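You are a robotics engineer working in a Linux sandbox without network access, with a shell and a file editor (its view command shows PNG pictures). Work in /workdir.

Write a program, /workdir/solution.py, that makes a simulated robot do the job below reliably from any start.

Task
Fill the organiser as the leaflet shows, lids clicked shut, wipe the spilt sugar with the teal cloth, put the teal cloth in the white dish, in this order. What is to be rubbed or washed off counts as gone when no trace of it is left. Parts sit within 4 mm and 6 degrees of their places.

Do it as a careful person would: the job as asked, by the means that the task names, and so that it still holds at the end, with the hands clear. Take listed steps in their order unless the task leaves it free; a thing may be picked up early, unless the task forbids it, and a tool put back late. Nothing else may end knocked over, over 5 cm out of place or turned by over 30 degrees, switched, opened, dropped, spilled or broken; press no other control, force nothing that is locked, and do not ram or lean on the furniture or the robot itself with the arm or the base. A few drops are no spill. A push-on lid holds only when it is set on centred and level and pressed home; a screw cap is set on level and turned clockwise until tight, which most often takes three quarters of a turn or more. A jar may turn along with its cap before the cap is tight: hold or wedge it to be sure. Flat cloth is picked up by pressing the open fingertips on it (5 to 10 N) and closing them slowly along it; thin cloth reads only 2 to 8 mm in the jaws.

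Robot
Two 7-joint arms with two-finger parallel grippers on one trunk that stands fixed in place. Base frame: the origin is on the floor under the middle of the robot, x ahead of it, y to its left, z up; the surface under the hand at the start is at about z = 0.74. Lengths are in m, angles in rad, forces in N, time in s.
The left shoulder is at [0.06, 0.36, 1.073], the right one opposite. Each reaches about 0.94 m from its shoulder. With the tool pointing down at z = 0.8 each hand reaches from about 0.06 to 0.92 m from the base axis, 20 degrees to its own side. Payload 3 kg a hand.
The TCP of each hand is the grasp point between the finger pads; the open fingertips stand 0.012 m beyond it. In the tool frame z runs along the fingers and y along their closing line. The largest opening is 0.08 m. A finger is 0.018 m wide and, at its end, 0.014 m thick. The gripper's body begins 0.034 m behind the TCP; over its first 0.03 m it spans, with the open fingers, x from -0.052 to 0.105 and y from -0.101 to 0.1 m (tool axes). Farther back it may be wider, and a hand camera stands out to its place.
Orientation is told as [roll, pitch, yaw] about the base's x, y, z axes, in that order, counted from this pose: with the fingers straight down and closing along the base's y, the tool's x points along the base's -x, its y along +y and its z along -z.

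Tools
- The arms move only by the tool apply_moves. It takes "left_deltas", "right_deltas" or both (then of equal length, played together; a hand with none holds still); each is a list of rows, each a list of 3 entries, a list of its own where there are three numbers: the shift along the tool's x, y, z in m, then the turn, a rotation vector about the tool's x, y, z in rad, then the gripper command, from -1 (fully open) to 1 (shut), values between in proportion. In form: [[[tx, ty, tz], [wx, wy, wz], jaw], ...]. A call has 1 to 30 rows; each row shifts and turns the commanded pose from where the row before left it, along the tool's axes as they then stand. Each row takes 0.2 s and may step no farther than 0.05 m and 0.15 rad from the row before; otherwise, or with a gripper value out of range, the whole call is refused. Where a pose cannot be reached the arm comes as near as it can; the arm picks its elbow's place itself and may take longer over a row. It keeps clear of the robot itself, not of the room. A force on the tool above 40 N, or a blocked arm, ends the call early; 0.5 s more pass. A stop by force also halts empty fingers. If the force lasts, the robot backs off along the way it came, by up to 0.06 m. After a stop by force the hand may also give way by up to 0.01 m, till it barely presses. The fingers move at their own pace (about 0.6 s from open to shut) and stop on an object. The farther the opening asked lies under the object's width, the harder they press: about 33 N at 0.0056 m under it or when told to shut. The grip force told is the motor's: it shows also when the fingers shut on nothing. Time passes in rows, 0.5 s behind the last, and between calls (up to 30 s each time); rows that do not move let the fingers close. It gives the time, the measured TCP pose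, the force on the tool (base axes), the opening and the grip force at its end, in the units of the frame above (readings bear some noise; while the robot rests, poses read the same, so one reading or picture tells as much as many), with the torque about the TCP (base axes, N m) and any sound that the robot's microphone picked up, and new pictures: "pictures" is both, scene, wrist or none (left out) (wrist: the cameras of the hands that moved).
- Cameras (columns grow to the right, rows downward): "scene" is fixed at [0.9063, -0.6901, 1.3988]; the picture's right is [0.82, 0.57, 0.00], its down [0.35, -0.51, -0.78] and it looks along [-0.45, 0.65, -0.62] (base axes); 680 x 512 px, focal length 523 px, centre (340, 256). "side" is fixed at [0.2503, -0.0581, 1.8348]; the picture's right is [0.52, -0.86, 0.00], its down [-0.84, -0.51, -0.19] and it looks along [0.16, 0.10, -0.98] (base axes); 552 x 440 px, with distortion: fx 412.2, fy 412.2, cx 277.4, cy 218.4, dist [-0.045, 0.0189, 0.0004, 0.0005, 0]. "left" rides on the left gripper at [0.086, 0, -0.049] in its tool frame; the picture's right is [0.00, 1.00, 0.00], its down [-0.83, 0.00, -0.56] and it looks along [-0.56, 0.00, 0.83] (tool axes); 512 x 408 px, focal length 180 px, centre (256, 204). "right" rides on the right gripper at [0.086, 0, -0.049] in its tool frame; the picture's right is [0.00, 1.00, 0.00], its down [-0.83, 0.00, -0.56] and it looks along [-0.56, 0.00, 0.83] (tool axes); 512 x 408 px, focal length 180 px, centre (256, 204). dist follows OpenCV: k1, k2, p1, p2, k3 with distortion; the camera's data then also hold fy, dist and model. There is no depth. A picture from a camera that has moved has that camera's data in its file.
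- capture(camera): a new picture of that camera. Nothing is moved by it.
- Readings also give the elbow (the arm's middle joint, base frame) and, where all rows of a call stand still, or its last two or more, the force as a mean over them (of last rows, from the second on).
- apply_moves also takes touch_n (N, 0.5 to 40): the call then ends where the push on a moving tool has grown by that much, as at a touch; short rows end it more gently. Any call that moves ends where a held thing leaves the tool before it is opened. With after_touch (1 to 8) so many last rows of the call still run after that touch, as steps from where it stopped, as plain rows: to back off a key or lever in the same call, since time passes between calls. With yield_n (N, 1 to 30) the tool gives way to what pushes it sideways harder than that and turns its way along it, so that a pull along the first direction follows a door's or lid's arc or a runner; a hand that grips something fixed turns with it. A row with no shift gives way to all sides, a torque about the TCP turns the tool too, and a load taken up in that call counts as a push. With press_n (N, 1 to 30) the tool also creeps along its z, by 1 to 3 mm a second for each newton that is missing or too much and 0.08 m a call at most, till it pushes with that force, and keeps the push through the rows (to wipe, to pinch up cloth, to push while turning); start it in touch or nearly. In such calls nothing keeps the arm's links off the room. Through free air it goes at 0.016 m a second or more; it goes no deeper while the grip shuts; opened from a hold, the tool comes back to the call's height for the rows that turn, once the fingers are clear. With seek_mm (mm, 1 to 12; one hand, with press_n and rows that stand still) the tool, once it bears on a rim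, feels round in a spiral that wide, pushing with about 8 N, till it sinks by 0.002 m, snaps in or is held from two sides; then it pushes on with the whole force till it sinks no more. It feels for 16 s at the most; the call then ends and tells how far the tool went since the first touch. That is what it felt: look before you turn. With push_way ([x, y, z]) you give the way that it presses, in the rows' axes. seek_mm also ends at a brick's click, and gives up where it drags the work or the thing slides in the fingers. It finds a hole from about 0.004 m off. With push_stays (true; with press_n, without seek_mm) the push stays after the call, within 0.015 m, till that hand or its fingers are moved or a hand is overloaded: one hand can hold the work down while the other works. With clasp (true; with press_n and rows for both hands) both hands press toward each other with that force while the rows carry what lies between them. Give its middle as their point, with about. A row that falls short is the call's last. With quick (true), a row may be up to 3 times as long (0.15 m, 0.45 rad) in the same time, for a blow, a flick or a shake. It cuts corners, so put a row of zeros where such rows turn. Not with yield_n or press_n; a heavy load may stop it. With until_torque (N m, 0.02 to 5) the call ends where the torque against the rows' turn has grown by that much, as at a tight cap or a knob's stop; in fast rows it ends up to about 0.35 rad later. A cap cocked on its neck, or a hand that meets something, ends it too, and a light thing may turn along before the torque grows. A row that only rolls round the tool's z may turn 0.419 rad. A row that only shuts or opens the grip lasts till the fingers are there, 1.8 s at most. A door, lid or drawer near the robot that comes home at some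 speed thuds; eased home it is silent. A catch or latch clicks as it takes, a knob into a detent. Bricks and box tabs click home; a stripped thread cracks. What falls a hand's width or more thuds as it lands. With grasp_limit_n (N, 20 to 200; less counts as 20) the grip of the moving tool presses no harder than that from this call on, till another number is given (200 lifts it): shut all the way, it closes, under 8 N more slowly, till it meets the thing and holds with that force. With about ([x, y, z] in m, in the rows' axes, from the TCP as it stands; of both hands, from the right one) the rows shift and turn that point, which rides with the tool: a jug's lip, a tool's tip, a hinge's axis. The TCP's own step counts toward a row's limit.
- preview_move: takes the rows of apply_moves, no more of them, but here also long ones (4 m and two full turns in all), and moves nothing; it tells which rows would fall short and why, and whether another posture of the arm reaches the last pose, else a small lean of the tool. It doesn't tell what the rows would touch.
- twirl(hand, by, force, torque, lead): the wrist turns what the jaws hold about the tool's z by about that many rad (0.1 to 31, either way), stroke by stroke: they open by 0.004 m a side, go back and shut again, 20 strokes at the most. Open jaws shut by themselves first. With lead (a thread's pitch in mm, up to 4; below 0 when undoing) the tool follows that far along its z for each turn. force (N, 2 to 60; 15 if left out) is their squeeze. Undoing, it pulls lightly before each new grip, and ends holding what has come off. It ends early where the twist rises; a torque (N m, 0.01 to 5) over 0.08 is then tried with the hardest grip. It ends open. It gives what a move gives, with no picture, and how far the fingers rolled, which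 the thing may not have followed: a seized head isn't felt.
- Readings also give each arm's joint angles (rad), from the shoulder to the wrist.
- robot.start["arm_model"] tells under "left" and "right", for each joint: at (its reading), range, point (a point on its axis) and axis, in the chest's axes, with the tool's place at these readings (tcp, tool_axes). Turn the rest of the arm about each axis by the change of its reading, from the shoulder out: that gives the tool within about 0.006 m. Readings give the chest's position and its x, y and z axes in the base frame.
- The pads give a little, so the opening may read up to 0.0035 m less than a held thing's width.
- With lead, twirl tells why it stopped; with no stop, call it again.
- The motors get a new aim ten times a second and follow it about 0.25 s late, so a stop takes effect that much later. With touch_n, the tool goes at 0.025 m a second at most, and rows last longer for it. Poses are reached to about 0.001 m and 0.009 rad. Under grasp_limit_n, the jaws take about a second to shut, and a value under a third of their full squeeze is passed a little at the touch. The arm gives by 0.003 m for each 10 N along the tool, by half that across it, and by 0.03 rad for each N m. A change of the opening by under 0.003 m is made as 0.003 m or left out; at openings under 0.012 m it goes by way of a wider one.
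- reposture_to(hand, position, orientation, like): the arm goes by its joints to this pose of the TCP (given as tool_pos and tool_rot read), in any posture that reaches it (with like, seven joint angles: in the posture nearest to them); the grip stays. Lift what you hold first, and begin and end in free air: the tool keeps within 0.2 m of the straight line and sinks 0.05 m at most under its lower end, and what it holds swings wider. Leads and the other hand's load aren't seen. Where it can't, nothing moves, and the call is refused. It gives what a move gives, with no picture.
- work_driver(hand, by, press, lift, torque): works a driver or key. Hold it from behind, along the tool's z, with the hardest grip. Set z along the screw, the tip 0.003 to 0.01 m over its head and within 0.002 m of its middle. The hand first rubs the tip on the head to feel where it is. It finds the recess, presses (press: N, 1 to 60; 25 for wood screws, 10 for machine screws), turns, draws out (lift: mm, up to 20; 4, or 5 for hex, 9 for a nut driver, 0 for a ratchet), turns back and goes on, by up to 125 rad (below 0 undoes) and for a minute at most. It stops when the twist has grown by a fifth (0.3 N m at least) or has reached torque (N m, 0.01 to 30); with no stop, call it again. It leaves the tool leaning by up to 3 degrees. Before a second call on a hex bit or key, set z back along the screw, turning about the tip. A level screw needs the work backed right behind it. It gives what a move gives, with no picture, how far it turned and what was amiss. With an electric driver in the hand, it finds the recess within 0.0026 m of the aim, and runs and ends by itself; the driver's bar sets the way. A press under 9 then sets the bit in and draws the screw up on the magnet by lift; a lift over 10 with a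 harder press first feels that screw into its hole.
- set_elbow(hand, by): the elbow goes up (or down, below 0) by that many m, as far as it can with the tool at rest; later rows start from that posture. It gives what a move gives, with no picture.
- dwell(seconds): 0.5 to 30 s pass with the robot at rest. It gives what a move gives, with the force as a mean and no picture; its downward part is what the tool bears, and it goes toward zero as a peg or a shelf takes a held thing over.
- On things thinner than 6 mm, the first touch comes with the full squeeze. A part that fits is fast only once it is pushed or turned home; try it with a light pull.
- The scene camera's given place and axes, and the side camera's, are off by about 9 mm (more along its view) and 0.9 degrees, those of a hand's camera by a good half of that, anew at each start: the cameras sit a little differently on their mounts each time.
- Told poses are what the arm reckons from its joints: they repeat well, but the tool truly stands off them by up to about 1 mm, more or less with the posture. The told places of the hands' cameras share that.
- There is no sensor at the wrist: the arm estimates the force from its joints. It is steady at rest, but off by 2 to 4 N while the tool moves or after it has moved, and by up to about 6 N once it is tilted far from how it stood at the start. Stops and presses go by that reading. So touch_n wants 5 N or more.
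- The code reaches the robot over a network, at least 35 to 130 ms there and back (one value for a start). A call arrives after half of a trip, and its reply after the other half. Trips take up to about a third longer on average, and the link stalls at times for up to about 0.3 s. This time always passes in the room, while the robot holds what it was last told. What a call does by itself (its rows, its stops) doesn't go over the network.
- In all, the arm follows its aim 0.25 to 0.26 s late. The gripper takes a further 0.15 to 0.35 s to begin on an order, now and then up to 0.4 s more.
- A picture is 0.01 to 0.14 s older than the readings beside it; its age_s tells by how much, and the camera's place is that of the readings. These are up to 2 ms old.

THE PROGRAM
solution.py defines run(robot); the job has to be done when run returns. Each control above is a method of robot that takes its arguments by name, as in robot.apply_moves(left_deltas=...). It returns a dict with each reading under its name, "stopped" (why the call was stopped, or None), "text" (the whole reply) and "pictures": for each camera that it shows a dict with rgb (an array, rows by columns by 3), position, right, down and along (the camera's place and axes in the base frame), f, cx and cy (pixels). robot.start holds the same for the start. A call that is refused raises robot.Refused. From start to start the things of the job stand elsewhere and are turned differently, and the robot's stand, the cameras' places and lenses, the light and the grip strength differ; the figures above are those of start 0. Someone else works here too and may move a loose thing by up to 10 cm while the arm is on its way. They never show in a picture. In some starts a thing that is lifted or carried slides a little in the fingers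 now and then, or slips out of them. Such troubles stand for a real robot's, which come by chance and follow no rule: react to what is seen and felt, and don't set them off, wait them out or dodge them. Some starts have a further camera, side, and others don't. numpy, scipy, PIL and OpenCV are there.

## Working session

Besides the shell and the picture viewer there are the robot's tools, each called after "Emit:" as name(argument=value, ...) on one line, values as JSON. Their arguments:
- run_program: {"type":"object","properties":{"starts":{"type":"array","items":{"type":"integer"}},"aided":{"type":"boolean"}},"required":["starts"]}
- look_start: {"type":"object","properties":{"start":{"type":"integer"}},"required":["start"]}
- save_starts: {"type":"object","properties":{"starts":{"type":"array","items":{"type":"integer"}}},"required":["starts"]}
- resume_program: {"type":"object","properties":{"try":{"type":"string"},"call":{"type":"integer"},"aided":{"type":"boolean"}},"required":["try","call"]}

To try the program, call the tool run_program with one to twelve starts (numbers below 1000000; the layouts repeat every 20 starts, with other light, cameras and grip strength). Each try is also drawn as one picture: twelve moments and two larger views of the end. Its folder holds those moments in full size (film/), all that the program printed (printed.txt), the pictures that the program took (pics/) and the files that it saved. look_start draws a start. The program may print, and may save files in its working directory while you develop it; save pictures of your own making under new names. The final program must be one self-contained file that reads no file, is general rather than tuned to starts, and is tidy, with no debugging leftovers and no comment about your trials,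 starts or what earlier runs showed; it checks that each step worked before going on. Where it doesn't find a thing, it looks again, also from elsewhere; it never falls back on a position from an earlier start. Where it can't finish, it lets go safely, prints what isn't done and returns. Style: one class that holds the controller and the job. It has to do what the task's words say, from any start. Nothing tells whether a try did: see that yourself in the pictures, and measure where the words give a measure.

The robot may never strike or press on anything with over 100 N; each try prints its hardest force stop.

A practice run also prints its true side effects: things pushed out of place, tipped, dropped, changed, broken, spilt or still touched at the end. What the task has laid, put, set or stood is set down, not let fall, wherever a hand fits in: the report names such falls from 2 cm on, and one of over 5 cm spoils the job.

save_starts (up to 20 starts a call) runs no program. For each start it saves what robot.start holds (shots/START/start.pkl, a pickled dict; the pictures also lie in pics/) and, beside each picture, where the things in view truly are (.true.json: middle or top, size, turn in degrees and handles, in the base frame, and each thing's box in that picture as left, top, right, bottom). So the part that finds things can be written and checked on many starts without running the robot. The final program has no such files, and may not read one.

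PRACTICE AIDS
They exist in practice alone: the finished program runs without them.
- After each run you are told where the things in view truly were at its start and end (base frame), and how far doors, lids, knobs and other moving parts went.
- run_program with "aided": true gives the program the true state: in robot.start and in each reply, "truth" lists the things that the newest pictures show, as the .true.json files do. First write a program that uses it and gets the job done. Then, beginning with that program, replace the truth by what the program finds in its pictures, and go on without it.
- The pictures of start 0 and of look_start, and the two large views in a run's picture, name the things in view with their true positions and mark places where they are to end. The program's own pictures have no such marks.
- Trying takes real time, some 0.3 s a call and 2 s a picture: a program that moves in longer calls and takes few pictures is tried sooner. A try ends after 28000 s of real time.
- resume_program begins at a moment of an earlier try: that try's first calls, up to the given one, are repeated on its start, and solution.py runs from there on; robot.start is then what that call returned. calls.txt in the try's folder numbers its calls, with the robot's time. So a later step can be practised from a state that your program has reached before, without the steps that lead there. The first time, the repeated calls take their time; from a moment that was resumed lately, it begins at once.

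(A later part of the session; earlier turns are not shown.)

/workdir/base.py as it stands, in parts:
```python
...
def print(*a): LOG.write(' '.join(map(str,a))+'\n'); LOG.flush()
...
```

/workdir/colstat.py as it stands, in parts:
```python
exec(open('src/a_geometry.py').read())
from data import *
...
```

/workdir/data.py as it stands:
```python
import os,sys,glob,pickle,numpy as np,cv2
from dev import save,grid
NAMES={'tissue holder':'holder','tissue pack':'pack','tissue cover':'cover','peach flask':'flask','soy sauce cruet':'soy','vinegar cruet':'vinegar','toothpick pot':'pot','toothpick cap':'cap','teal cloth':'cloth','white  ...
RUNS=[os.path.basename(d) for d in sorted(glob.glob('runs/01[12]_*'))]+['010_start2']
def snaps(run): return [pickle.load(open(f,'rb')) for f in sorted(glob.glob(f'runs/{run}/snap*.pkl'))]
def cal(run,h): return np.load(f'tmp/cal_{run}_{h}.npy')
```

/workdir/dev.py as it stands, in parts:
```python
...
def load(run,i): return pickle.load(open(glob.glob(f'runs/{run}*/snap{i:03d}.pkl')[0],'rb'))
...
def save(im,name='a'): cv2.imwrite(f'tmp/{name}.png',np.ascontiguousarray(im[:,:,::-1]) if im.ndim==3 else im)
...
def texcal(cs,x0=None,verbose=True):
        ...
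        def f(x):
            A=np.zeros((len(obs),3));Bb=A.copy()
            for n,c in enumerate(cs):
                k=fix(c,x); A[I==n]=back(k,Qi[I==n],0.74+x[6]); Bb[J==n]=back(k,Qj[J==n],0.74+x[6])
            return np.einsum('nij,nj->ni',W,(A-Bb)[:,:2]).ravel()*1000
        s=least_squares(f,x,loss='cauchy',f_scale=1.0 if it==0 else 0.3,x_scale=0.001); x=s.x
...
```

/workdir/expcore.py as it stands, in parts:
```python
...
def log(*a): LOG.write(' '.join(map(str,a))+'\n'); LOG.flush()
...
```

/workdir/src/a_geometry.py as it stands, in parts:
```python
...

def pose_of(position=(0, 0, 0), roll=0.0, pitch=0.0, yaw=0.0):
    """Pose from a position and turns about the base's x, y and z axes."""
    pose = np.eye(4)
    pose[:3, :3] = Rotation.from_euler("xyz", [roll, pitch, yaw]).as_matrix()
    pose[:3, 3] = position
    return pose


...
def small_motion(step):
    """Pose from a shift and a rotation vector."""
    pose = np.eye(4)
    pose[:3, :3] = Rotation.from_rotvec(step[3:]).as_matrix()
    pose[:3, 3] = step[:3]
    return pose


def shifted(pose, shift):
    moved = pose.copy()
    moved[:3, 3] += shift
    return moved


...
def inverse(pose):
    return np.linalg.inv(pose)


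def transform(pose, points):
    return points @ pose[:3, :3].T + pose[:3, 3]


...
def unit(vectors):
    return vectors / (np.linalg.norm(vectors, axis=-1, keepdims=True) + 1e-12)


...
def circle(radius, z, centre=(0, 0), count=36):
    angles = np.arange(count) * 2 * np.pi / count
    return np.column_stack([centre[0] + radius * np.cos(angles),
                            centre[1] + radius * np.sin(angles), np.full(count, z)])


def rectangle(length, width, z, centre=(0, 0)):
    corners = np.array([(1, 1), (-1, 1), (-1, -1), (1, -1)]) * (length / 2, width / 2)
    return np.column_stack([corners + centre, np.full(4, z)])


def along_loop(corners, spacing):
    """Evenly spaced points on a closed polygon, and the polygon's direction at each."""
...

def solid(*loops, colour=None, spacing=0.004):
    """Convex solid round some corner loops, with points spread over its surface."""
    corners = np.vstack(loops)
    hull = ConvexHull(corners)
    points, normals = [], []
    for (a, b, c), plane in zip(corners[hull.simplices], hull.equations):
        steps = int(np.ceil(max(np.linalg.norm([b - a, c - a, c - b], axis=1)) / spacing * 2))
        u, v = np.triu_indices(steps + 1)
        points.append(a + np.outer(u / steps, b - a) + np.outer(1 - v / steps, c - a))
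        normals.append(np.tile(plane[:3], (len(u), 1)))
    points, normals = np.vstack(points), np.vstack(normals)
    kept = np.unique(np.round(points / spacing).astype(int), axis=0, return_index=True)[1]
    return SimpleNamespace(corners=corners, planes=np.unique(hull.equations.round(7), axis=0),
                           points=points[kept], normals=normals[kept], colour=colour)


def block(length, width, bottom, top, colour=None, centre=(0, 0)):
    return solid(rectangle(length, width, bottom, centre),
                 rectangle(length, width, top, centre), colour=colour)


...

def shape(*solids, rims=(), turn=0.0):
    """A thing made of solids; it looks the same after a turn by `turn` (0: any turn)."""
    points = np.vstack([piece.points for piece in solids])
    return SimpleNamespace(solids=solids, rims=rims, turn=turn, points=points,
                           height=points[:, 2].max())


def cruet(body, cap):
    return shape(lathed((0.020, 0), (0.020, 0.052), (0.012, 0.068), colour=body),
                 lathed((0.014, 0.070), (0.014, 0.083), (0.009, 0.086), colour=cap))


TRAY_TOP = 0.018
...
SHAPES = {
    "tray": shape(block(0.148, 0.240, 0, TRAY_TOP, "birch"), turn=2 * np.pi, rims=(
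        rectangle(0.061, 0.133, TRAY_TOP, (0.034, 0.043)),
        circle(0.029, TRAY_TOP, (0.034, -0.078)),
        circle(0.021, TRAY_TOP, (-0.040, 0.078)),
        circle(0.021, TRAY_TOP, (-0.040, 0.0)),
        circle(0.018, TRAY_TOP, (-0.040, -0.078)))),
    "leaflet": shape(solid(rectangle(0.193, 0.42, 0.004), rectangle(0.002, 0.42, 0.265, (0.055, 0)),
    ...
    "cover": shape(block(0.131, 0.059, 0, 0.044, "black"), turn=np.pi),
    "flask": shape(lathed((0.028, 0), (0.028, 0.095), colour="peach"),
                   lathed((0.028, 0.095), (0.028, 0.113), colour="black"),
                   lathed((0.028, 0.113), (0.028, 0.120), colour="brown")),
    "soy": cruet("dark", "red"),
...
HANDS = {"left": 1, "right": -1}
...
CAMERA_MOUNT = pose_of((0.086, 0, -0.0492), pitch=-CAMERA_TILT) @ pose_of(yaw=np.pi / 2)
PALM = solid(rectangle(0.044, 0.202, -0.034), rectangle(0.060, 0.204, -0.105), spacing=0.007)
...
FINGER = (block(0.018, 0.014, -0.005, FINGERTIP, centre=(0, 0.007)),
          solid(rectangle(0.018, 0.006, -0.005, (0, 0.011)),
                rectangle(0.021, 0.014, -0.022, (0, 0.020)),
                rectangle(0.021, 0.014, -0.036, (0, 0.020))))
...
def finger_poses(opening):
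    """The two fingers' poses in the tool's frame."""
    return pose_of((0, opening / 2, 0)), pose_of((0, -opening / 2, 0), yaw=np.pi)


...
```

View /workdir/tmp/a.png

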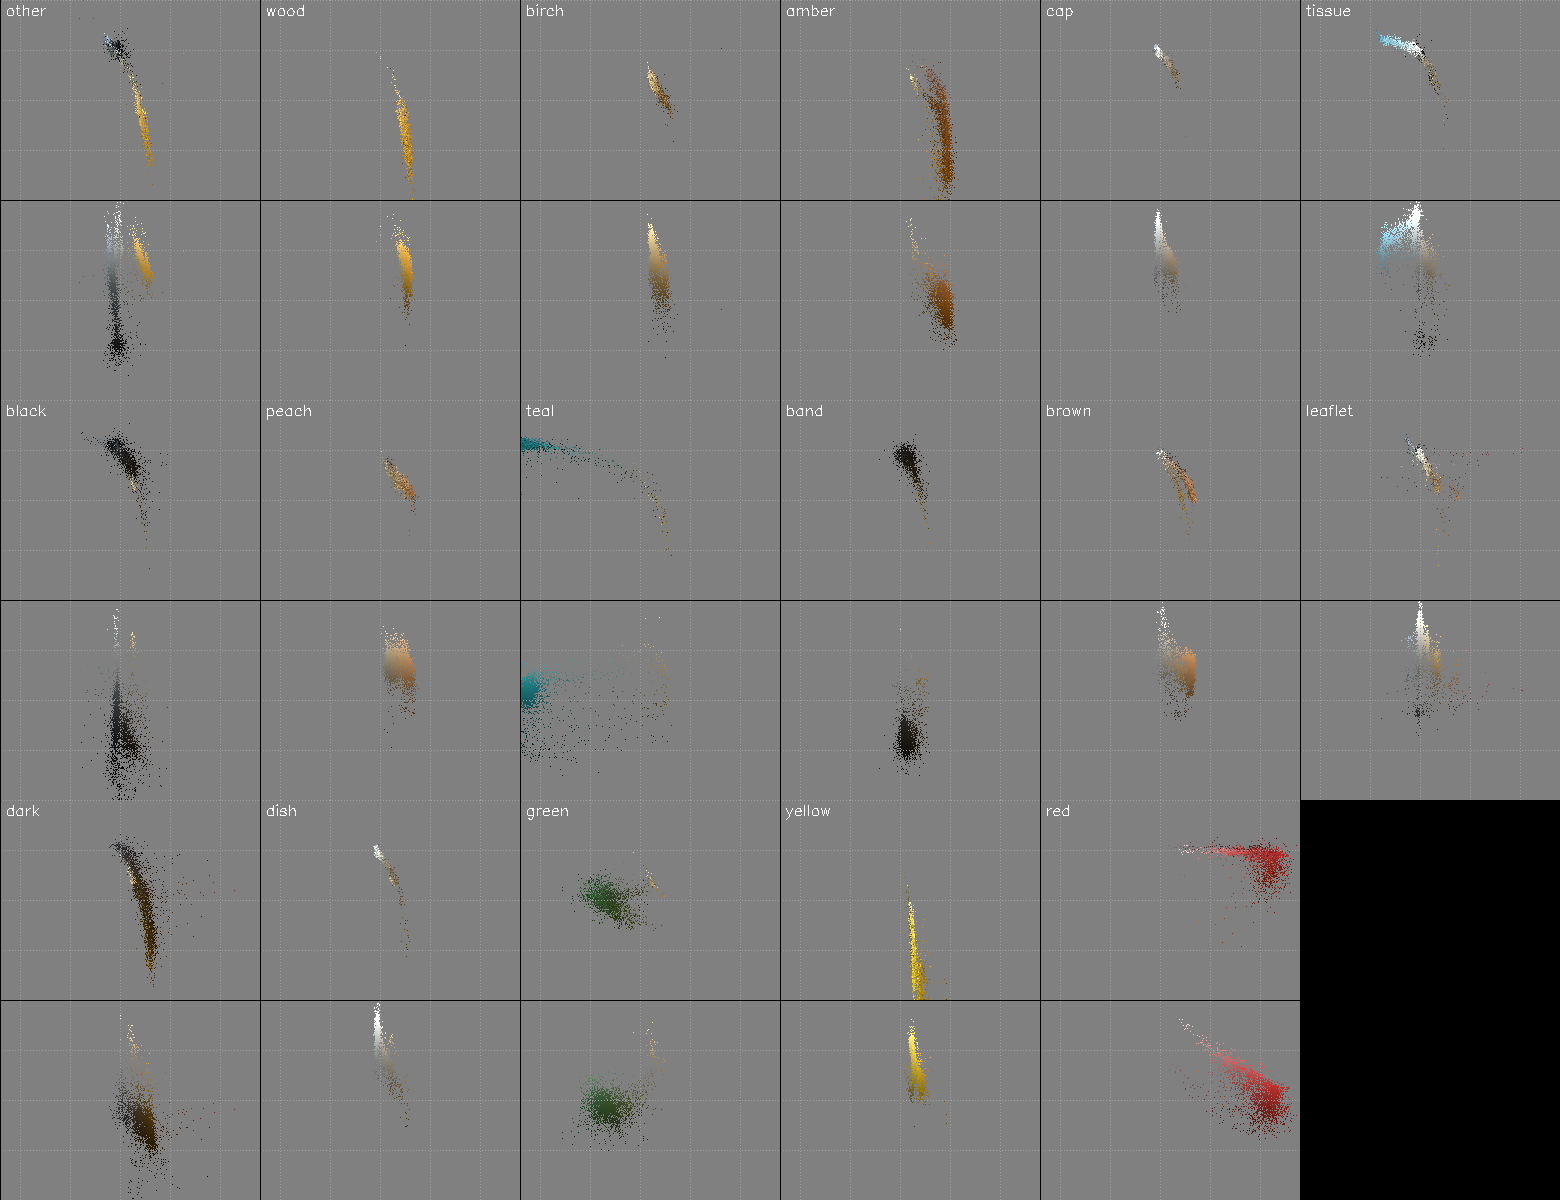

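```bash
cd /workdir && cat > swatch.py <<'EOF'
import pickle,numpy as np,cv2
from scipy.cluster.vq import kmeans2
D=pickle.load(open('tmp/col.pkl','rb'))
def feat(v):
    L=np.log(v+20.); return np.stack([(L[...,0]-L[...,1])/0.035,(L[...,2]-L[...,1])/0.09,L.mean(-1)/0.22],-1)
D['white']=np.vstack([D['cap'],D['dish'][::2]]); D['peach']=np.vstack([D['peach'],D['brown'][::2]]); D['black']=np.vstack([D['black'],D['band'][::3]])
t=D['tissue']; D['tissue']=t[t.mean(1)>60]
K=dict(wood=4,birch=3,white=4,tissue=6,black=4,peach=4,dark=4,amber=4,yellow=3,red=4,green=3,teal=3)
SW={}
for n,k in K.items():
    v=D[n]; F=feat(v)
    for it in range(3):
        c,l=kmeans2(F,k,minit='++',seed=it); d=np.linalg.norm(F-c[l],axis=1); keep=(d<np.percentile(d,95))&(np.bincount(l)[l]>0.04*len(l)); 
        if it<2: v,F=v[keep],F[keep]
    SW[n]=sorted([tuple(int(x) for x in np.median(v[l==i],0).round()) for i in range(k)],key=sum); print(n,SW[n],np.bincount(l),d.mean().round(2))
def odds(v):
    F=feat(v); L=np.stack([sum((1+((F-feat(np.array(s)))**2).sum(-1)/6)**-4 for s in SW[n]) for n in SW],-1); return L/(L.sum(-1,keepdims=True)+1e-4)
print(' '*7,' '.join('%6s'%n for n in SW))
for n in list(SW)+['cap','dish','leaflet']: print('%7s'%n,' '.join('%6.2f'%x for x in odds(D[n]).mean(0)))
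EOF
python swatch.py
```

```text
wood [(145, 106, 30), (143, 106, 36), (150, 113, 45), (159, 125, 59)] [11805  9721  5712  7021] 0.76
birch [(92, 71, 40), (119, 100, 67), (161, 140, 98)] [14099  4656 13451] 0.81
white [(102, 90, 73), (115, 107, 94), (136, 139, 135), (179, 183, 178)] [16068  4373  4618  2588] 0.54
tissue [(114, 108, 96), (101, 147, 162), (140, 148, 148), (119, 158, 172), (141, 171, 182), (196, 205, 208)] [6252 1442 3245 2195 1789 1340] 0.78
black [(16, 17, 18), (22, 18, 14), (23, 22, 19), (40, 42, 43)] [ 6824  9967 11993  5043] 0.96
peach [(121, 87, 54), (112, 94, 69), (105, 95, 78), (127, 97, 67)] [7859 9309 6432 8561] 0.86
dark [(41, 29, 11), (47, 32, 7), (42, 33, 20), (40, 37, 35)] [3901 7113 5400 5519] 1.24
amber [(88, 51, 9), (88, 52, 16), (88, 55, 27), (89, 63, 41)] [5669 5845 8075 1870] 1.24
yellow [(134, 107, 20), (163, 140, 37), (179, 157, 61)] [3822 7520 3189] 1.08
red [(108, 32, 29), (123, 32, 29), (125, 46, 44), (151, 70, 69)] [4815 1821 3733 5739] 1.48
green [(37, 54, 27), (47, 54, 27), (38, 61, 34)] [5563 1453 5791] 1.29
teal [(20, 71, 74), (19, 79, 84), (19, 85, 91)] [ 2727  6272 11735] 0.95
          wood  birch  white tissue  black  peach   dark  amber yellow    red  green   teal
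   wood   0.91   0.03   0.00   0.00   0.00   0.02   0.02   0.01   0.02   0.00   0.00   0.00
  birch   0.02   0.56   0.08   0.01   0.00   0.26   0.04   0.02   0.00   0.00   0.00   0.00
  white   0.00   0.02   0.52   0.35   0.01   0.08   0.01   0.00   0.00   0.00   0.00   0.00
 tissue   0.00   0.01   0.30   0.62   0.01   0.05   0.00   0.00   0.00   0.00   0.00   0.00
  black   0.00   0.01   0.03   0.02   0.78   0.01   0.14   0.00   0.00   0.00   0.00   0.00
  peach   0.01   0.16   0.16   0.05   0.00   0.49   0.02   0.10   0.00   0.00   0.00   0.00
   dark   0.03   0.06   0.02   0.01   0.12   0.04   0.68   0.03   0.00   0.00   0.00   0.00
  amber   0.03   0.03   0.00   0.00   0.00   0.05   0.03   0.84   0.00   0.00   0.00   0.00
 yellow   0.05   0.02   0.00   0.00   0.00   0.01   0.00   0.00   0.91   0.00   0.00   0.00
    red   0.00   0.00   0.00   0.00   0.00   0.01   0.00   0.01   0.00   0.96   0.00   0.00
  green   0.00   0.02   0.01   0.01   0.01   0.01   0.01   0.00   0.00   0.00   0.94   0.00
   teal   0.01   0.01   0.00   0.02   0.01   0.00   0.01   0.00   0.00   0.00   0.02   0.92
    cap   0.00   0.02   0.52   0.33   0.01   0.11   0.01   0.00   0.00   0.00   0.00   0.00
   dish   0.00   0.02   0.53   0.40   0.00   0.04   0.01   0.00   0.00   0.00   0.00   0.00
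leaflet   0.01   0.08   0.48   0.26   0.04   0.09   0.02   0.01   0.00   0.01   0.00   0.00
```

```bash
cd /workdir
python - <<'EOF'
s=open('src/a_geometry.py').read()
a=s.index('def solid(');b=s.index('def block(')
s=s[:a]+'''def edge_samples(points, directions, face, other_face):
    """Rows of a point on an edge, the edge's direction and its two faces' normals."""
    return np.stack(np.broadcast_arrays(points, directions, face, other_face), axis=1)


def rim(corners, facing=1):
    """Edge samples round the mouth of a hollow that opens up (1) or down (-1)."""
    points, directions = along_loop(corners, 0.004)
    return edge_samples(points, directions, (0, 0, facing), np.cross((0, 0, 1), directions))


def solid(*loops, colour=None, spacing=0.004):
    """Convex solid round some corner loops, with samples of its surface and its edges."""
    corners = np.vstack(loops)
    hull = ConvexHull(corners)
    faces = hull.equations[:, :3]
    points, normals, edges = [], [], []
    for index, (triangle, face) in enumerate(zip(corners[hull.simplices], faces)):
        a, b, c = triangle
        steps = int(np.ceil(max(np.linalg.norm([b - a, c - a, c - b], axis=1)) / spacing * 2))
        u, v = np.triu_indices(steps + 1)
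        points.append(a + np.outer(u / steps, b - a) + np.outer(1 - v / steps, c - a))
        normals.append(np.tile(face, (len(u), 1)))
        for start, end, neighbour in zip((b, c, a), (c, a, b), hull.neighbors[index]):
            if neighbour > index and face @ faces[neighbour] < 0.9999:
                count = max(1, round(np.linalg.norm(end - start) / spacing))
                marks = start + np.outer((np.arange(count) + 0.5) / count, end - start)
                edges.append(edge_samples(marks, unit(end - start), face, faces[neighbour]))
    points, normals = np.vstack(points), np.vstack(normals)
    kept = np.unique(np.round(points / spacing).astype(int), axis=0, return_index=True)[1]
    return SimpleNamespace(corners=corners, planes=np.unique(hull.equations.round(7), axis=0),
                           points=points[kept], normals=normals[kept], edges=np.vstack(edges),
                           colour=colour)


'''+s[b:]
a=s.index('def shape(');b=s.index('def cruet(')
s=s[:a]+'''def shape(*solids, rims=(), turn=0.0):
    """A thing made of solids; it looks the same after a turn by `turn` (0: any turn)."""
    points = np.vstack([piece.points for piece in solids])
    centre = (points.min(axis=0) + points.max(axis=0)) / 2
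    return SimpleNamespace(solids=solids, rims=rims, turn=turn, points=points, centre=centre,
                           radius=np.linalg.norm(points - centre, axis=1).max(),
                           height=points[:, 2].max())


'''+s[b:]
s=s.replace('''turn=2 * np.pi, rims=(
        rectangle(0.061, 0.133, TRAY_TOP, (0.034, 0.043)),
        circle(0.029, TRAY_TOP, (0.034, -0.078)),
        circle(0.021, TRAY_TOP, (-0.040, 0.078)),
        circle(0.021, TRAY_TOP, (-0.040, 0.0)),
        circle(0.018, TRAY_TOP, (-0.040, -0.078)))),''','''turn=2 * np.pi, rims=(
        rim(rectangle(0.061, 0.133, TRAY_TOP, (0.034, 0.043))),
        rim(circle(0.029, TRAY_TOP, (0.034, -0.078))),
        rim(circle(0.021, TRAY_TOP, (-0.040, 0.078))),
        rim(circle(0.021, TRAY_TOP, (-0.040, 0.0))),
        rim(circle(0.018, TRAY_TOP, (-0.040, -0.078))))),''')
s=s.replace('colour="brown")','colour="peach")')
open('src/a_geometry.py','w').write(s)
EOF
cat > src/b_vision.py <<'EOF'


# ------------------------------------------------------------------------- pictures

TABLE_COLOUR = np.array([147.0, 110.0, 41.0])
COLOURS = {  # RGB in light and in shade, in a picture that is balanced on the table top
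    "wood": ((145, 106, 30), (150, 113, 45), (160, 127, 62), (100, 73, 22)),
    "birch": ((92, 71, 40), (119, 100, 67), (161, 140, 98), (70, 56, 34)),
    "white": ((102, 90, 73), (115, 107, 94), (136, 139, 135), (185, 189, 184)),
    "tissue": ((114, 108, 96), (101, 147, 162), (140, 148, 148), (141, 171, 182), (196, 205, 208),
               (70, 100, 110)),
    "black": ((12, 12, 12), (22, 18, 14), (25, 25, 24), (42, 44, 45)),
    "peach": ((121, 87, 54), (112, 94, 69), (105, 95, 78), (130, 97, 69)),
    "dark": ((41, 29, 11), (47, 32, 7), (42, 33, 20), (45, 39, 33)),
    "amber": ((88, 51, 9), (88, 54, 22), (89, 61, 38), (62, 37, 10)),
    "yellow": ((125, 101, 19), (163, 140, 37), (179, 157, 61)),
    "red": ((85, 25, 20), (123, 32, 29), (125, 46, 44), (151, 70, 69)),
    "green": ((35, 52, 27), (47, 54, 27), (41, 65, 38)),
    "teal": ((20, 71, 74), (19, 90, 95), (13, 45, 44), (35, 95, 98)),
}
CHANNEL = {colour: index for index, colour in enumerate(COLOURS)}
VOXEL = 0.006


def colour_features(rgb):
    """Two hues and a brightness, each in units of its usual scatter."""
    red, green, blue = np.moveaxis(np.log(np.asarray(rgb, np.float32) + 20), -1, 0)
    return np.stack([(red - green) / 0.04, (blue - green) / 0.1, (red + green + blue) / 0.75], -1)


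def colour_odds(image):
    """For each pixel, how likely it is to show each of the colours."""
    swatches = colour_features(np.vstack(list(COLOURS.values())))
    owners = np.repeat(np.eye(len(COLOURS), dtype=np.float32),
                       [len(shades) for shades in COLOURS.values()], axis=0)
    features = colour_features(image).reshape(-1, 3)
    squares = (features ** 2).sum(axis=1)[:, None] - 2 * features @ swatches.T
    likeness = np.square(np.square(6 / (6 + squares + (swatches ** 2).sum(axis=1)))) @ owners
    odds = likeness / (likeness.sum(axis=1, keepdims=True) + 1e-4)
    return odds.reshape(*image.shape[:2], -1)


def table_colour(rgb):
    """The median colour of a picture's wooden pixels, or None if it has too few."""
    red, green, blue = np.moveaxis(rgb.astype(float), -1, 0)
    wooden = (red > 40) & (blue < 0.5 * red) & (green > 0.6 * red) & (green < 0.92 * red)
    return np.median(rgb[wooden], axis=0) if wooden.sum() > 2000 else None


def make_view(hand, picture, balance, opening, correction):
    """A hand camera's picture with all that is needed to measure in it."""
    told = pose_of(picture["position"])
    told[:3, :3] = Rotation.from_matrix(
        np.column_stack([picture["right"], picture["down"], picture["along"]])).as_matrix()
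    image = cv2.GaussianBlur(picture["rgb"].astype(np.float32), (0, 0), 0.6)
    image *= np.float32(TABLE_COLOUR / balance)
    view = SimpleNamespace(hand=hand, told=told, tool=told @ inverse(CAMERA_MOUNT), image=image,
                           odds=colour_odds(image), opening=opening, focal=picture["f"],
                           centre=np.array([picture["cx"], picture["cy"]]) - 0.5)
    correct_view(view, correction)
    return view


def correct_view(view, correction):
    """Place the camera on its mount and mask what its own hand covers (None: not known yet)."""
    view.pose = view.told if correction is None else view.told @ correction
    view.clear = np.ones(view.image.shape[:2], np.float32)
    covers = [transform(finger, piece.corners)
              for finger in finger_poses(view.opening) for piece in FINGER] + [PALM.corners]
    for corners in covers:
        pixels = project(view, transform(view.tool, corners)).clip(-3000, 3000)
        outline = cv2.convexHull(pixels.round().astype(np.int32))
        cv2.fillConvexPoly(view.clear, outline, 0)
        cv2.polylines(view.clear, [outline], True, 0, 40 if correction is None else 9)


def project(view, points):
    """Pixels of points; those behind the camera land far outside the picture."""
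    local = transform(inverse(view.pose), points)
    pixels = view.centre + view.focal * local[..., :2] / np.maximum(local[..., 2:], 1e-3)
    return np.where(local[..., 2:] > 0.01, pixels, -1e4).astype(np.float32)


def sample(image, pixels):
    """An image's values at a two-dimensional array of pixels; zero outside it."""
    return cv2.remap(image, pixels.astype(np.float32), None, cv2.INTER_LINEAR)


def hidden(points, eye, name, pose, margin):
    """Which points a thing, grown by the margin, hides from the eye."""
    model = SHAPES[name]
    points, eye = transform(inverse(pose), points), transform(inverse(pose), eye)
    near = np.linalg.norm(np.cross(unit(points - eye), model.centre - eye), axis=1)
    near = np.flatnonzero(near < model.radius + 0.003)
    result = np.zeros(len(points), bool)
    for piece in model.solids if len(near) else ():
        normals, offsets = piece.planes[:, :3], piece.planes[:, 3] - margin
        start, end = points[near] @ normals.T + offsets, normals @ eye + offsets
        crossing = start / (start - end + 1e-12)
        enter = np.where(start > end, crossing, 0).max(axis=1, initial=0)
        leave = np.where(start < end, crossing, 1).min(axis=1, initial=1)
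        result[near] |= enter < leave
    return result


def in_sight(view, points, scene, own=None):
    """Which points the view shows, past the hand and past the things of the scene."""
    shown = sample(view.clear, project(view, points)[None])[0] > 0.99
    for name, pose in scene.items():
        shown[shown] = ~hidden(points[shown], view.pose[:3, 3], name, pose,
                               -0.0007 if name == own else 0.0005)
    return shown


# --------------------------------------------------------------- searching by colour

def colour_volume(views, low, high):
    """For each voxel of a box, the mean odds of each colour over the views that show it."""
    axes = [np.arange(start, end, VOXEL) for start, end in zip(low, high)]
    grid = np.stack(np.meshgrid(*axes, indexing="ij"), axis=-1)
    total = np.zeros((len(grid), grid[0].size // 3, len(COLOURS) + 1), np.float32)
    for view in views:
        layers = np.dstack([view.odds * view.clear[..., None], view.clear])
        total += sample(layers, project(view, grid.reshape(len(grid), -1, 3)))
    odds = (total[..., :-1] / (total[..., -1:] + 0.05)).reshape(*grid.shape[:3], -1)
    return SimpleNamespace(grid=grid[:, :, 0], odds=np.ascontiguousarray(odds.transpose(3, 2, 0, 1)))


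def colour_match(volume, name, rest):
    """How well a thing that rests like this matches the volume, at each of its places."""
    layers, rows, columns = volume.odds.shape[1:]
    score = np.zeros((rows, columns), np.float32)
    pieces = [piece for piece in SHAPES[name].solids if piece.colour]
    for piece in pieces:
        step = max(1, len(piece.points) // 60)
        body = piece.points[::step] - 0.002 * piece.normals[::step]
        shell = piece.points[::step] + 0.011 * piece.normals[::step]
        for other in SHAPES[name].solids:
            shell = shell[(shell @ other.planes[:, :3].T + other.planes[:, 3]).max(axis=1) > 0.006]
        for points, weight in ((body, 1.0), (shell, -0.7)):
            cells = np.round(transform(rest, points) / VOXEL).astype(int)
            cells = cells[(cells[:, 2] >= 0) & (cells[:, 2] < layers)
                          & (np.abs(cells[:, :2]) < (rows, columns)).all(axis=1)]
            for row, column, layer in cells:
                source = volume.odds[CHANNEL[piece.colour], layer,
                                     max(0, row):rows + row, max(0, column):columns + column]
                score[max(0, -row):rows - row, max(0, -column):columns - column] += (
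                    source * np.float32(weight / len(cells) / len(pieces)))
    return score


def likely_poses(volume, name, rests, allowed, count):
    """The best matching poses of a thing, at some distance from each other."""
    scores = np.stack([colour_match(volume, name, rest) for rest in rests]) * allowed
    poses = []
    while len(poses) < count and scores.max() > 0.03:
        rest, row, column = np.unravel_index(scores.argmax(), scores.shape)
        poses.append(shifted(rests[rest], volume.grid[row, column]))
        distance = np.linalg.norm(volume.grid - volume.grid[row, column], axis=-1)
        scores[:, distance < 0.5 * SHAPES[name].radius] = 0
    return poses


# ----------------------------------------------------------------- fitting by edges

def visible_edges(view, name, scene):
    """Samples of the edges of a thing that a view shows, with their colour channels.

    The channel is -1 where the edge isn't part of the outline of a coloured solid.
    """
    model, pose = SHAPES[name], scene[name]
    eye = transform(inverse(pose), view.pose[:3, 3])
    found, channels = [], []
    for edges, colour in ([(piece.edges, piece.colour) for piece in model.solids]
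                          + [(edges, None) for edges in model.rims]):
        facing = np.einsum("nij,nj->ni", edges[:, 2:], unit(eye - edges[:, 0]))
        outline = facing.prod(axis=1) < 0
        crease = (facing.min(axis=1) > 0.2) & ((edges[:, 2] * edges[:, 3]).sum(axis=1) < 0.5)
        found.append(edges[outline | crease])
        channels.append(np.where(outline, CHANNEL.get(colour, -1), -1)[outline | crease])
    edges, channels = np.vstack(found), np.concatenate(channels)
    shown = in_sight(view, transform(pose, edges[:, 0]), scene, own=name)
    return edges[shown], channels[shown]


def match_edges(view, name, scene, reach):
    """Look for a thing's edges within some pixels of where the scene has them."""
    edges, channels = visible_edges(view, name, scene)
    if len(edges) < 8:
        return None
    pose = scene[name]
    points = transform(pose, edges[:, 0])
    pixels = project(view, points)
    along = unit(project(view, transform(pose, edges[:, 0] + 0.001 * edges[:, 1])) - pixels)
    outward = project(view, transform(pose, edges[:, 0] + 0.001 * (edges[:, 2] + edges[:, 3])))
    normals = along[:, ::-1] * (1, -1)
    normals *= np.where(((outward - pixels) * normals).sum(axis=1) < 0, -1, 1)[:, None]

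    offsets = np.arange(-2 * reach - 4, 2 * reach + 5) / 2
    line = pixels[:, None] + offsets[:, None] * normals[:, None]
    profile = sum(sample(view.image, line + side * along[:, None]) for side in (-1, 0, 1)) / 3
    slope = np.linalg.norm(profile[:, 4:] - profile[:, :-4], axis=-1)[:, 1:-1]
    strength = slope[:, 1:-1] / (profile[:, 4:-4].mean(axis=-1) + 40)
    odds = sample(view.odds, line)[np.arange(len(line)), :, channels]
    strength *= np.where(channels[:, None] < 0, 0.5,
                         0.3 + np.maximum(0, odds[:, :-8] - odds[:, 8:]))
    strength *= (slope[:, 1:-1] >= slope[:, :-2]) & (slope[:, 1:-1] >= slope[:, 2:])
    strength *= (sample(view.clear, line[:, 4:-4]) > 0.99)
    strength /= strength + 0.12

    offsets = offsets[4:-4]
    best = (strength * np.exp(-(offsets / reach) ** 2)).argmax(axis=1)
    rows = np.arange(len(best))
    before, peak, after = (slope[rows, best + step] for step in range(3))
    fraction = np.clip((after - before) / (2 * (2 * peak - before - after) + 1e-6), -0.5, 0.5)
    local = transform(inverse(view.pose), points)
    gradient = np.column_stack([normals, -(normals * local[:, :2]).sum(axis=1) / local[:, 2]])
    return SimpleNamespace(points=points, shift=offsets[best] + fraction / 2,
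                           strength=strength[rows, best],
                           gradient=gradient * view.focal / local[:, 2:] @ view.pose[:3, :3].T)


def edge_rates(match, frame):
    """How the edges move in the picture as the thing shifts and turns in a frame."""
    gradient = match.gradient @ frame[:3, :3]
    return np.hstack([gradient, np.cross(transform(inverse(frame), match.points), gradient)])


def robust_step(rates, shifts, strengths, slack, taken, scale):
    """The step that best explains the edges' shifts, held back by the slack of each unknown."""
    rates, step = rates * slack, np.zeros(len(slack))
    taken = taken / np.where(slack > 0, slack, 1)
    for widening in (3, 1.5, 1, 1):
        misses = (shifts - rates @ step) / (scale * widening)
        weighted = rates.T * (strengths ** 2 / (1 + misses ** 2) ** 2)
        step = np.linalg.solve(weighted @ rates + np.eye(len(slack)), weighted @ shifts - taken)
    return step * slack


def agreement(views, name, scene):
    """The share of a thing's edges that the views show in place, and how many were tested."""
    matches = [match for view in views if (match := match_edges(view, name, scene, 2))]
    if not matches:
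        return 0.0, 0
    hits = np.concatenate([match.strength * np.exp(-match.shift ** 2 / 2) for match in matches])
    return hits.sum() / (len(hits) + 10), len(hits)


def fit_pose(views, name, scene, slack, axes=np.eye(4), reaches=(7, 4, 3, 2, 2)):
    """The pose at which a thing's edges lie on those in the views.

    slack: how far it may be off along and about the given axes, through its middle.
    """
    scene, slack, taken = dict(scene), np.array(slack, float), np.zeros(6)
    for reach in reaches:
        matches = [match for view in views if (match := match_edges(view, name, scene, reach))]
        if not matches:
            break
        frame = axes.copy()
        frame[:3, 3] = transform(scene[name], SHAPES[name].centre)
        step = robust_step(np.vstack([edge_rates(match, frame) for match in matches]),
                           np.concatenate([match.shift for match in matches]),
                           np.concatenate([match.strength for match in matches]),
                           slack, taken, reach / 3)
        taken += step
        scene[name] = frame @ small_motion(step) @ inverse(frame) @ scene[name]
    return scene[name]


def calibrate(views, scene, names, correction, reaches):
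    """Fit one camera's place on its mount along with the places of some things it sees."""
    scene = dict(scene)
    slack = np.array([0.01] * 3 + [0.01] * 3 + [0.02, 0.02, 0, 0, 0, 0.1] * len(names))
    for reach in reaches:
        rates, matches = [], []
        for view, (index, name) in itertools.product(views, enumerate(names, 1)):
            if match := match_edges(view, name, scene, reach):
                rows = np.zeros((len(match.shift), len(slack)))
                rows[:, :6] = -edge_rates(match, view.pose)
                rows[:, 6 * index:6 * index + 6] = edge_rates(match, scene[name])
                rates.append(rows)
                matches.append(match)
        step = robust_step(np.vstack(rates), np.concatenate([match.shift for match in matches]),
                           np.concatenate([match.strength for match in matches]),
                           slack, np.zeros(len(slack)), reach / 3).reshape(-1, 6)
        correction = correction @ small_motion(step[0])
        for name, motion in zip(names, step[1:]):
            scene[name] = scene[name] @ small_motion(motion)
        for view in views:
            correct_view(view, correction)
    return correction, scene
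EOF
cat > vt.py <<'EOF'
import time
exec(open('src/a_geometry.py').read()+open('src/b_vision.py').read())
from data import *
def tposes(c):
    out={}
    for n,t in c['truth'].items():
        if n=='sugar': out['tray']=pose_of((t['centre'][0]+0.175,t['centre'][1]+0.025,0.74))
        elif t.get('tilt',0)<2: out[n]=pose_of((*t['centre'][:2],t.get('foot_top_z',[0.74])[0] if n not in('leaflet','cloth') else 0.74),yaw=np.radians(t.get('yaw',0)+(90 if n=='leaflet' else 0)))
    return out
def mkviews(S,idx,corr=None):
    W={h:np.median([(w:=table_colour(c['rgb']))/w[1] for c in S[:16] if c['cam']==h],0) for h in HANDS}
    return [make_view(S[i]['cam'],S[i],W[S[i]['cam']]*table_colour(S[i]['rgb'])[1],S[i]['state'][S[i]['cam']+'_grip_width'],corr and corr[S[i]['cam']]) for i in idx]
def draw(v,scene,names=None,k=2,crop=None):
    im=cv2.resize(np.clip(v.image*(0.6+0.4*v.clear[...,None])*1.2,0,255).astype(np.uint8),None,fx=k,fy=k,interpolation=cv2.INTER_CUBIC)
    for n in names or scene:
        e,ch=visible_edges(v,n,scene)
        for p,c in zip(project(v,transform(scene[n],e[:,0])),ch): cv2.circle(im,tuple(np.round(((p+0.5)*k-0.5)*16).astype(int)),8,(0,255,0) if c>=0 else (255,0,255),-1,cv2.LINE_AA,4)
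    if crop:
        p=project(v,transform(scene[crop[0]],SHAPES[crop[0]].centre)); im=cv2.getRectSubPix(im,(crop[1],crop[2]),tuple(float(x) for x in np.clip(p*k,0,(512*k,408*k))))
    return im
def vec(P): return np.r_[P[:3,3]*1000,np.degrees(Rotation.from_matrix(P[:3,:3]).as_rotvec())]
np.set_printoptions(suppress=True,precision=2,linewidth=200)
EOF
cat > tv1.py <<'EOF'
from vt import *
for run in RUNS:
    S=snaps(run); T=tposes(S[15]); t0=time.time()
    for h in HANDS:
        idx=[i for i in range(16) if S[i]['cam']==h and S[i]['tag'] in('survey','calib')]
        V=mkviews(S,idx)
        vol=colour_volume(V[:3],(0.15,-0.7,0.74),(1.1,0.7,0.78))
        P=likely_poses(vol,'tray',[pose_of(yaw=y) for y in np.arange(12)*np.pi/12],1,1)[0]
        c,sc=calibrate(V,{'tray':P},['tray'],np.eye(4),(10,8,6,4,3,2,2,2))
        x=cal(run,h)
        print(run,h[0],'coarse',vec(inverse(T['tray'])@P)[[0,1,5]],'tray',vec(inverse(T['tray'])@sc['tray'])[[0,1,5]],'cal diff',vec(inverse(small_motion(x[:6]))@c),'%.1f'%(x[6]*1000),'agr %.2f'%agreement(V,'tray',sc)[0])
    print(time.time()-t0)
save(grid([draw(v,sc,k=3,crop=('tray',760,600)) for v in V[3:7]],2))
EOF
python tv1.py
```

```text
011_start1 l coarse [-220.  551.   15.] tray [-214.86  549.27   12.65] cal diff [ 4.84 -2.89 -1.73 -0.03 -0.1   0.52] 1.3 agr 0.12
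011_start1 r coarse [-124.  257.  105.] tray [-127.5   274.8   100.99] cal diff [ 8.59  6.67 -0.74  1.68  0.96 -0.68] 0.1 agr 0.12
1.2708263397216797
011_start10 l coarse [-250.  277.   15.] tray [-274.34  285.93   17.74] cal diff [-8.35  7.19 -4.27  1.02  1.84 -2.16] 0.5 agr 0.14
011_start10 r coarse [-28. 139.  15.] tray [-43.93 139.63  17.72] cal diff [-13.89  12.52   4.45   2.03   0.32  -2.51] 0.4 agr 0.18
0.9619622230529785
011_start6 l coarse [-288.  649.   15.] tray [-300.05  646.58   12.57] cal diff [-2.78  0.79 -2.99  1.93  0.48  0.71] 1.7 agr 0.11
011_start6 r coarse [-138.  343.  105.] tray [-130.92  335.24  104.95] cal diff [ -4.03 -11.82 -14.66  -1.71  -2.46   1.15] -0.3 agr 0.18
0.9986953735351562
012_start23 l coarse [-328.  413.  105.] tray [-314.89  424.54   96.33] cal diff [ 0.23 15.38 17.18  0.03  1.07 -1.87] -0.1 agr 0.15
012_start23 r coarse [-154.  149.   60.] tray [-163.11  155.5    68.15] cal diff [-18.56   2.83   7.83   0.18   1.18   0.12] 1.0 agr 0.14
0.9807238578796387
012_start24 l coarse [-338.  383.  105.] tray [-333.6   368.29  105.66] cal diff [-4.82  7.54  5.73  2.17 -0.91  0.32] 0.1 agr 0.11
012_start24 r coarse [-206.  539.   15.] tray [-214.09  554.13   10.18] cal diff [ -3.8    6.49 -15.78   0.06   0.31   0.56] 0.7 agr 0.16
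0.9770300388336182
012_start25 l coarse [-252.  565.  105.] tray [-280.12  574.17  114.3 ] cal diff [-2.02  7.31 -5.82  1.87  0.28 -2.17] -1.0 agr 0.08
012_start25 r coarse [-330.  -23.  105.] tray [-330.82  -29.47  106.22] cal diff [-4.21  3.27 -0.66  0.14 -0.52 -2.05] -0.8 agr 0.10
0.9929122924804688
012_start27 l coarse [-214.  549.   15.] tray [-217.02  564.33   14.25] cal diff [ 0.21 -3.97 -0.22 -0.11  1.43  1.37] 0.9 agr 0.10
012_start27 r coarse [-208.  609.   15.] tray [-206.37  604.07   11.  ] cal diff [ 3.21 -7.28 10.88 -0.37 -0.15 -0.48] 0.4 agr 0.15
0.9712123870849609
012_start28 l coarse [-204.  531.   15.] tray [-212.36  547.26   11.19] cal diff [-7.19  3.   -0.66  0.6   0.3   1.27] 0.3 agr 0.10
012_start28 r coarse [-180.    3.  120.] tray [-171.19   10.71  121.57] cal diff [-5.18  7.   -5.91  0.36  0.52  0.05] 0.8 agr 0.16
0.9772293567657471
012_start29 l coarse [-250.  543.   15.] tray [-245.2   553.87   12.91] cal diff [ 3.3  -3.21  0.05 -0.54  0.24  2.13] -0.4 agr 0.13
012_start29 r coarse [-244.  525.  105.] tray [-246.03  534.31  108.57] cal diff [-6.43  2.16  5.81  0.17 -0.21  0.1 ] 0.5 agr 0.10
0.9849138259887695
012_start31 l coarse [-250.  533.  105.] tray [-262.17  541.53  101.17] cal diff [-1.   -0.63 16.29  1.91  1.14 -0.49] -0.5 agr 0.12
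012_start31 r coarse [-214.  539.   15.] tray [-216.15  502.22    0.34] cal diff [ 5.7   0.64 11.34 -0.69 -0.25 -0.13] 0.5 agr 0.35
0.9525835514068604
012_start32 l coarse [-248.  625.   15.] tray [-242.88  664.9     2.59] cal diff [ -5.81  16.58 -40.87   0.07   1.27  -0.99] 0.3 agr 0.11
012_start32 r coarse [-170.   31.  120.] tray [-164.47   31.11  117.71] cal diff [-9.22 11.7   4.    0.4  -0.16  0.68] 0.3 agr 0.12
0.9841668605804443
010_start2 l coarse [-252.  467.   15.] tray [-278.75  471.86   13.54] cal diff [  3.71 -12.14 -22.53   0.12  -1.66  -1.1 ] -0.6 agr 0.13
010_start2 r coarse [-168.  125.   15.] tray [-168.06  126.68   15.59] cal diff [-0.68 13.34 11.42  1.32  0.36 -1.34] -0.5 agr 0.17
0.9730043411254883
```

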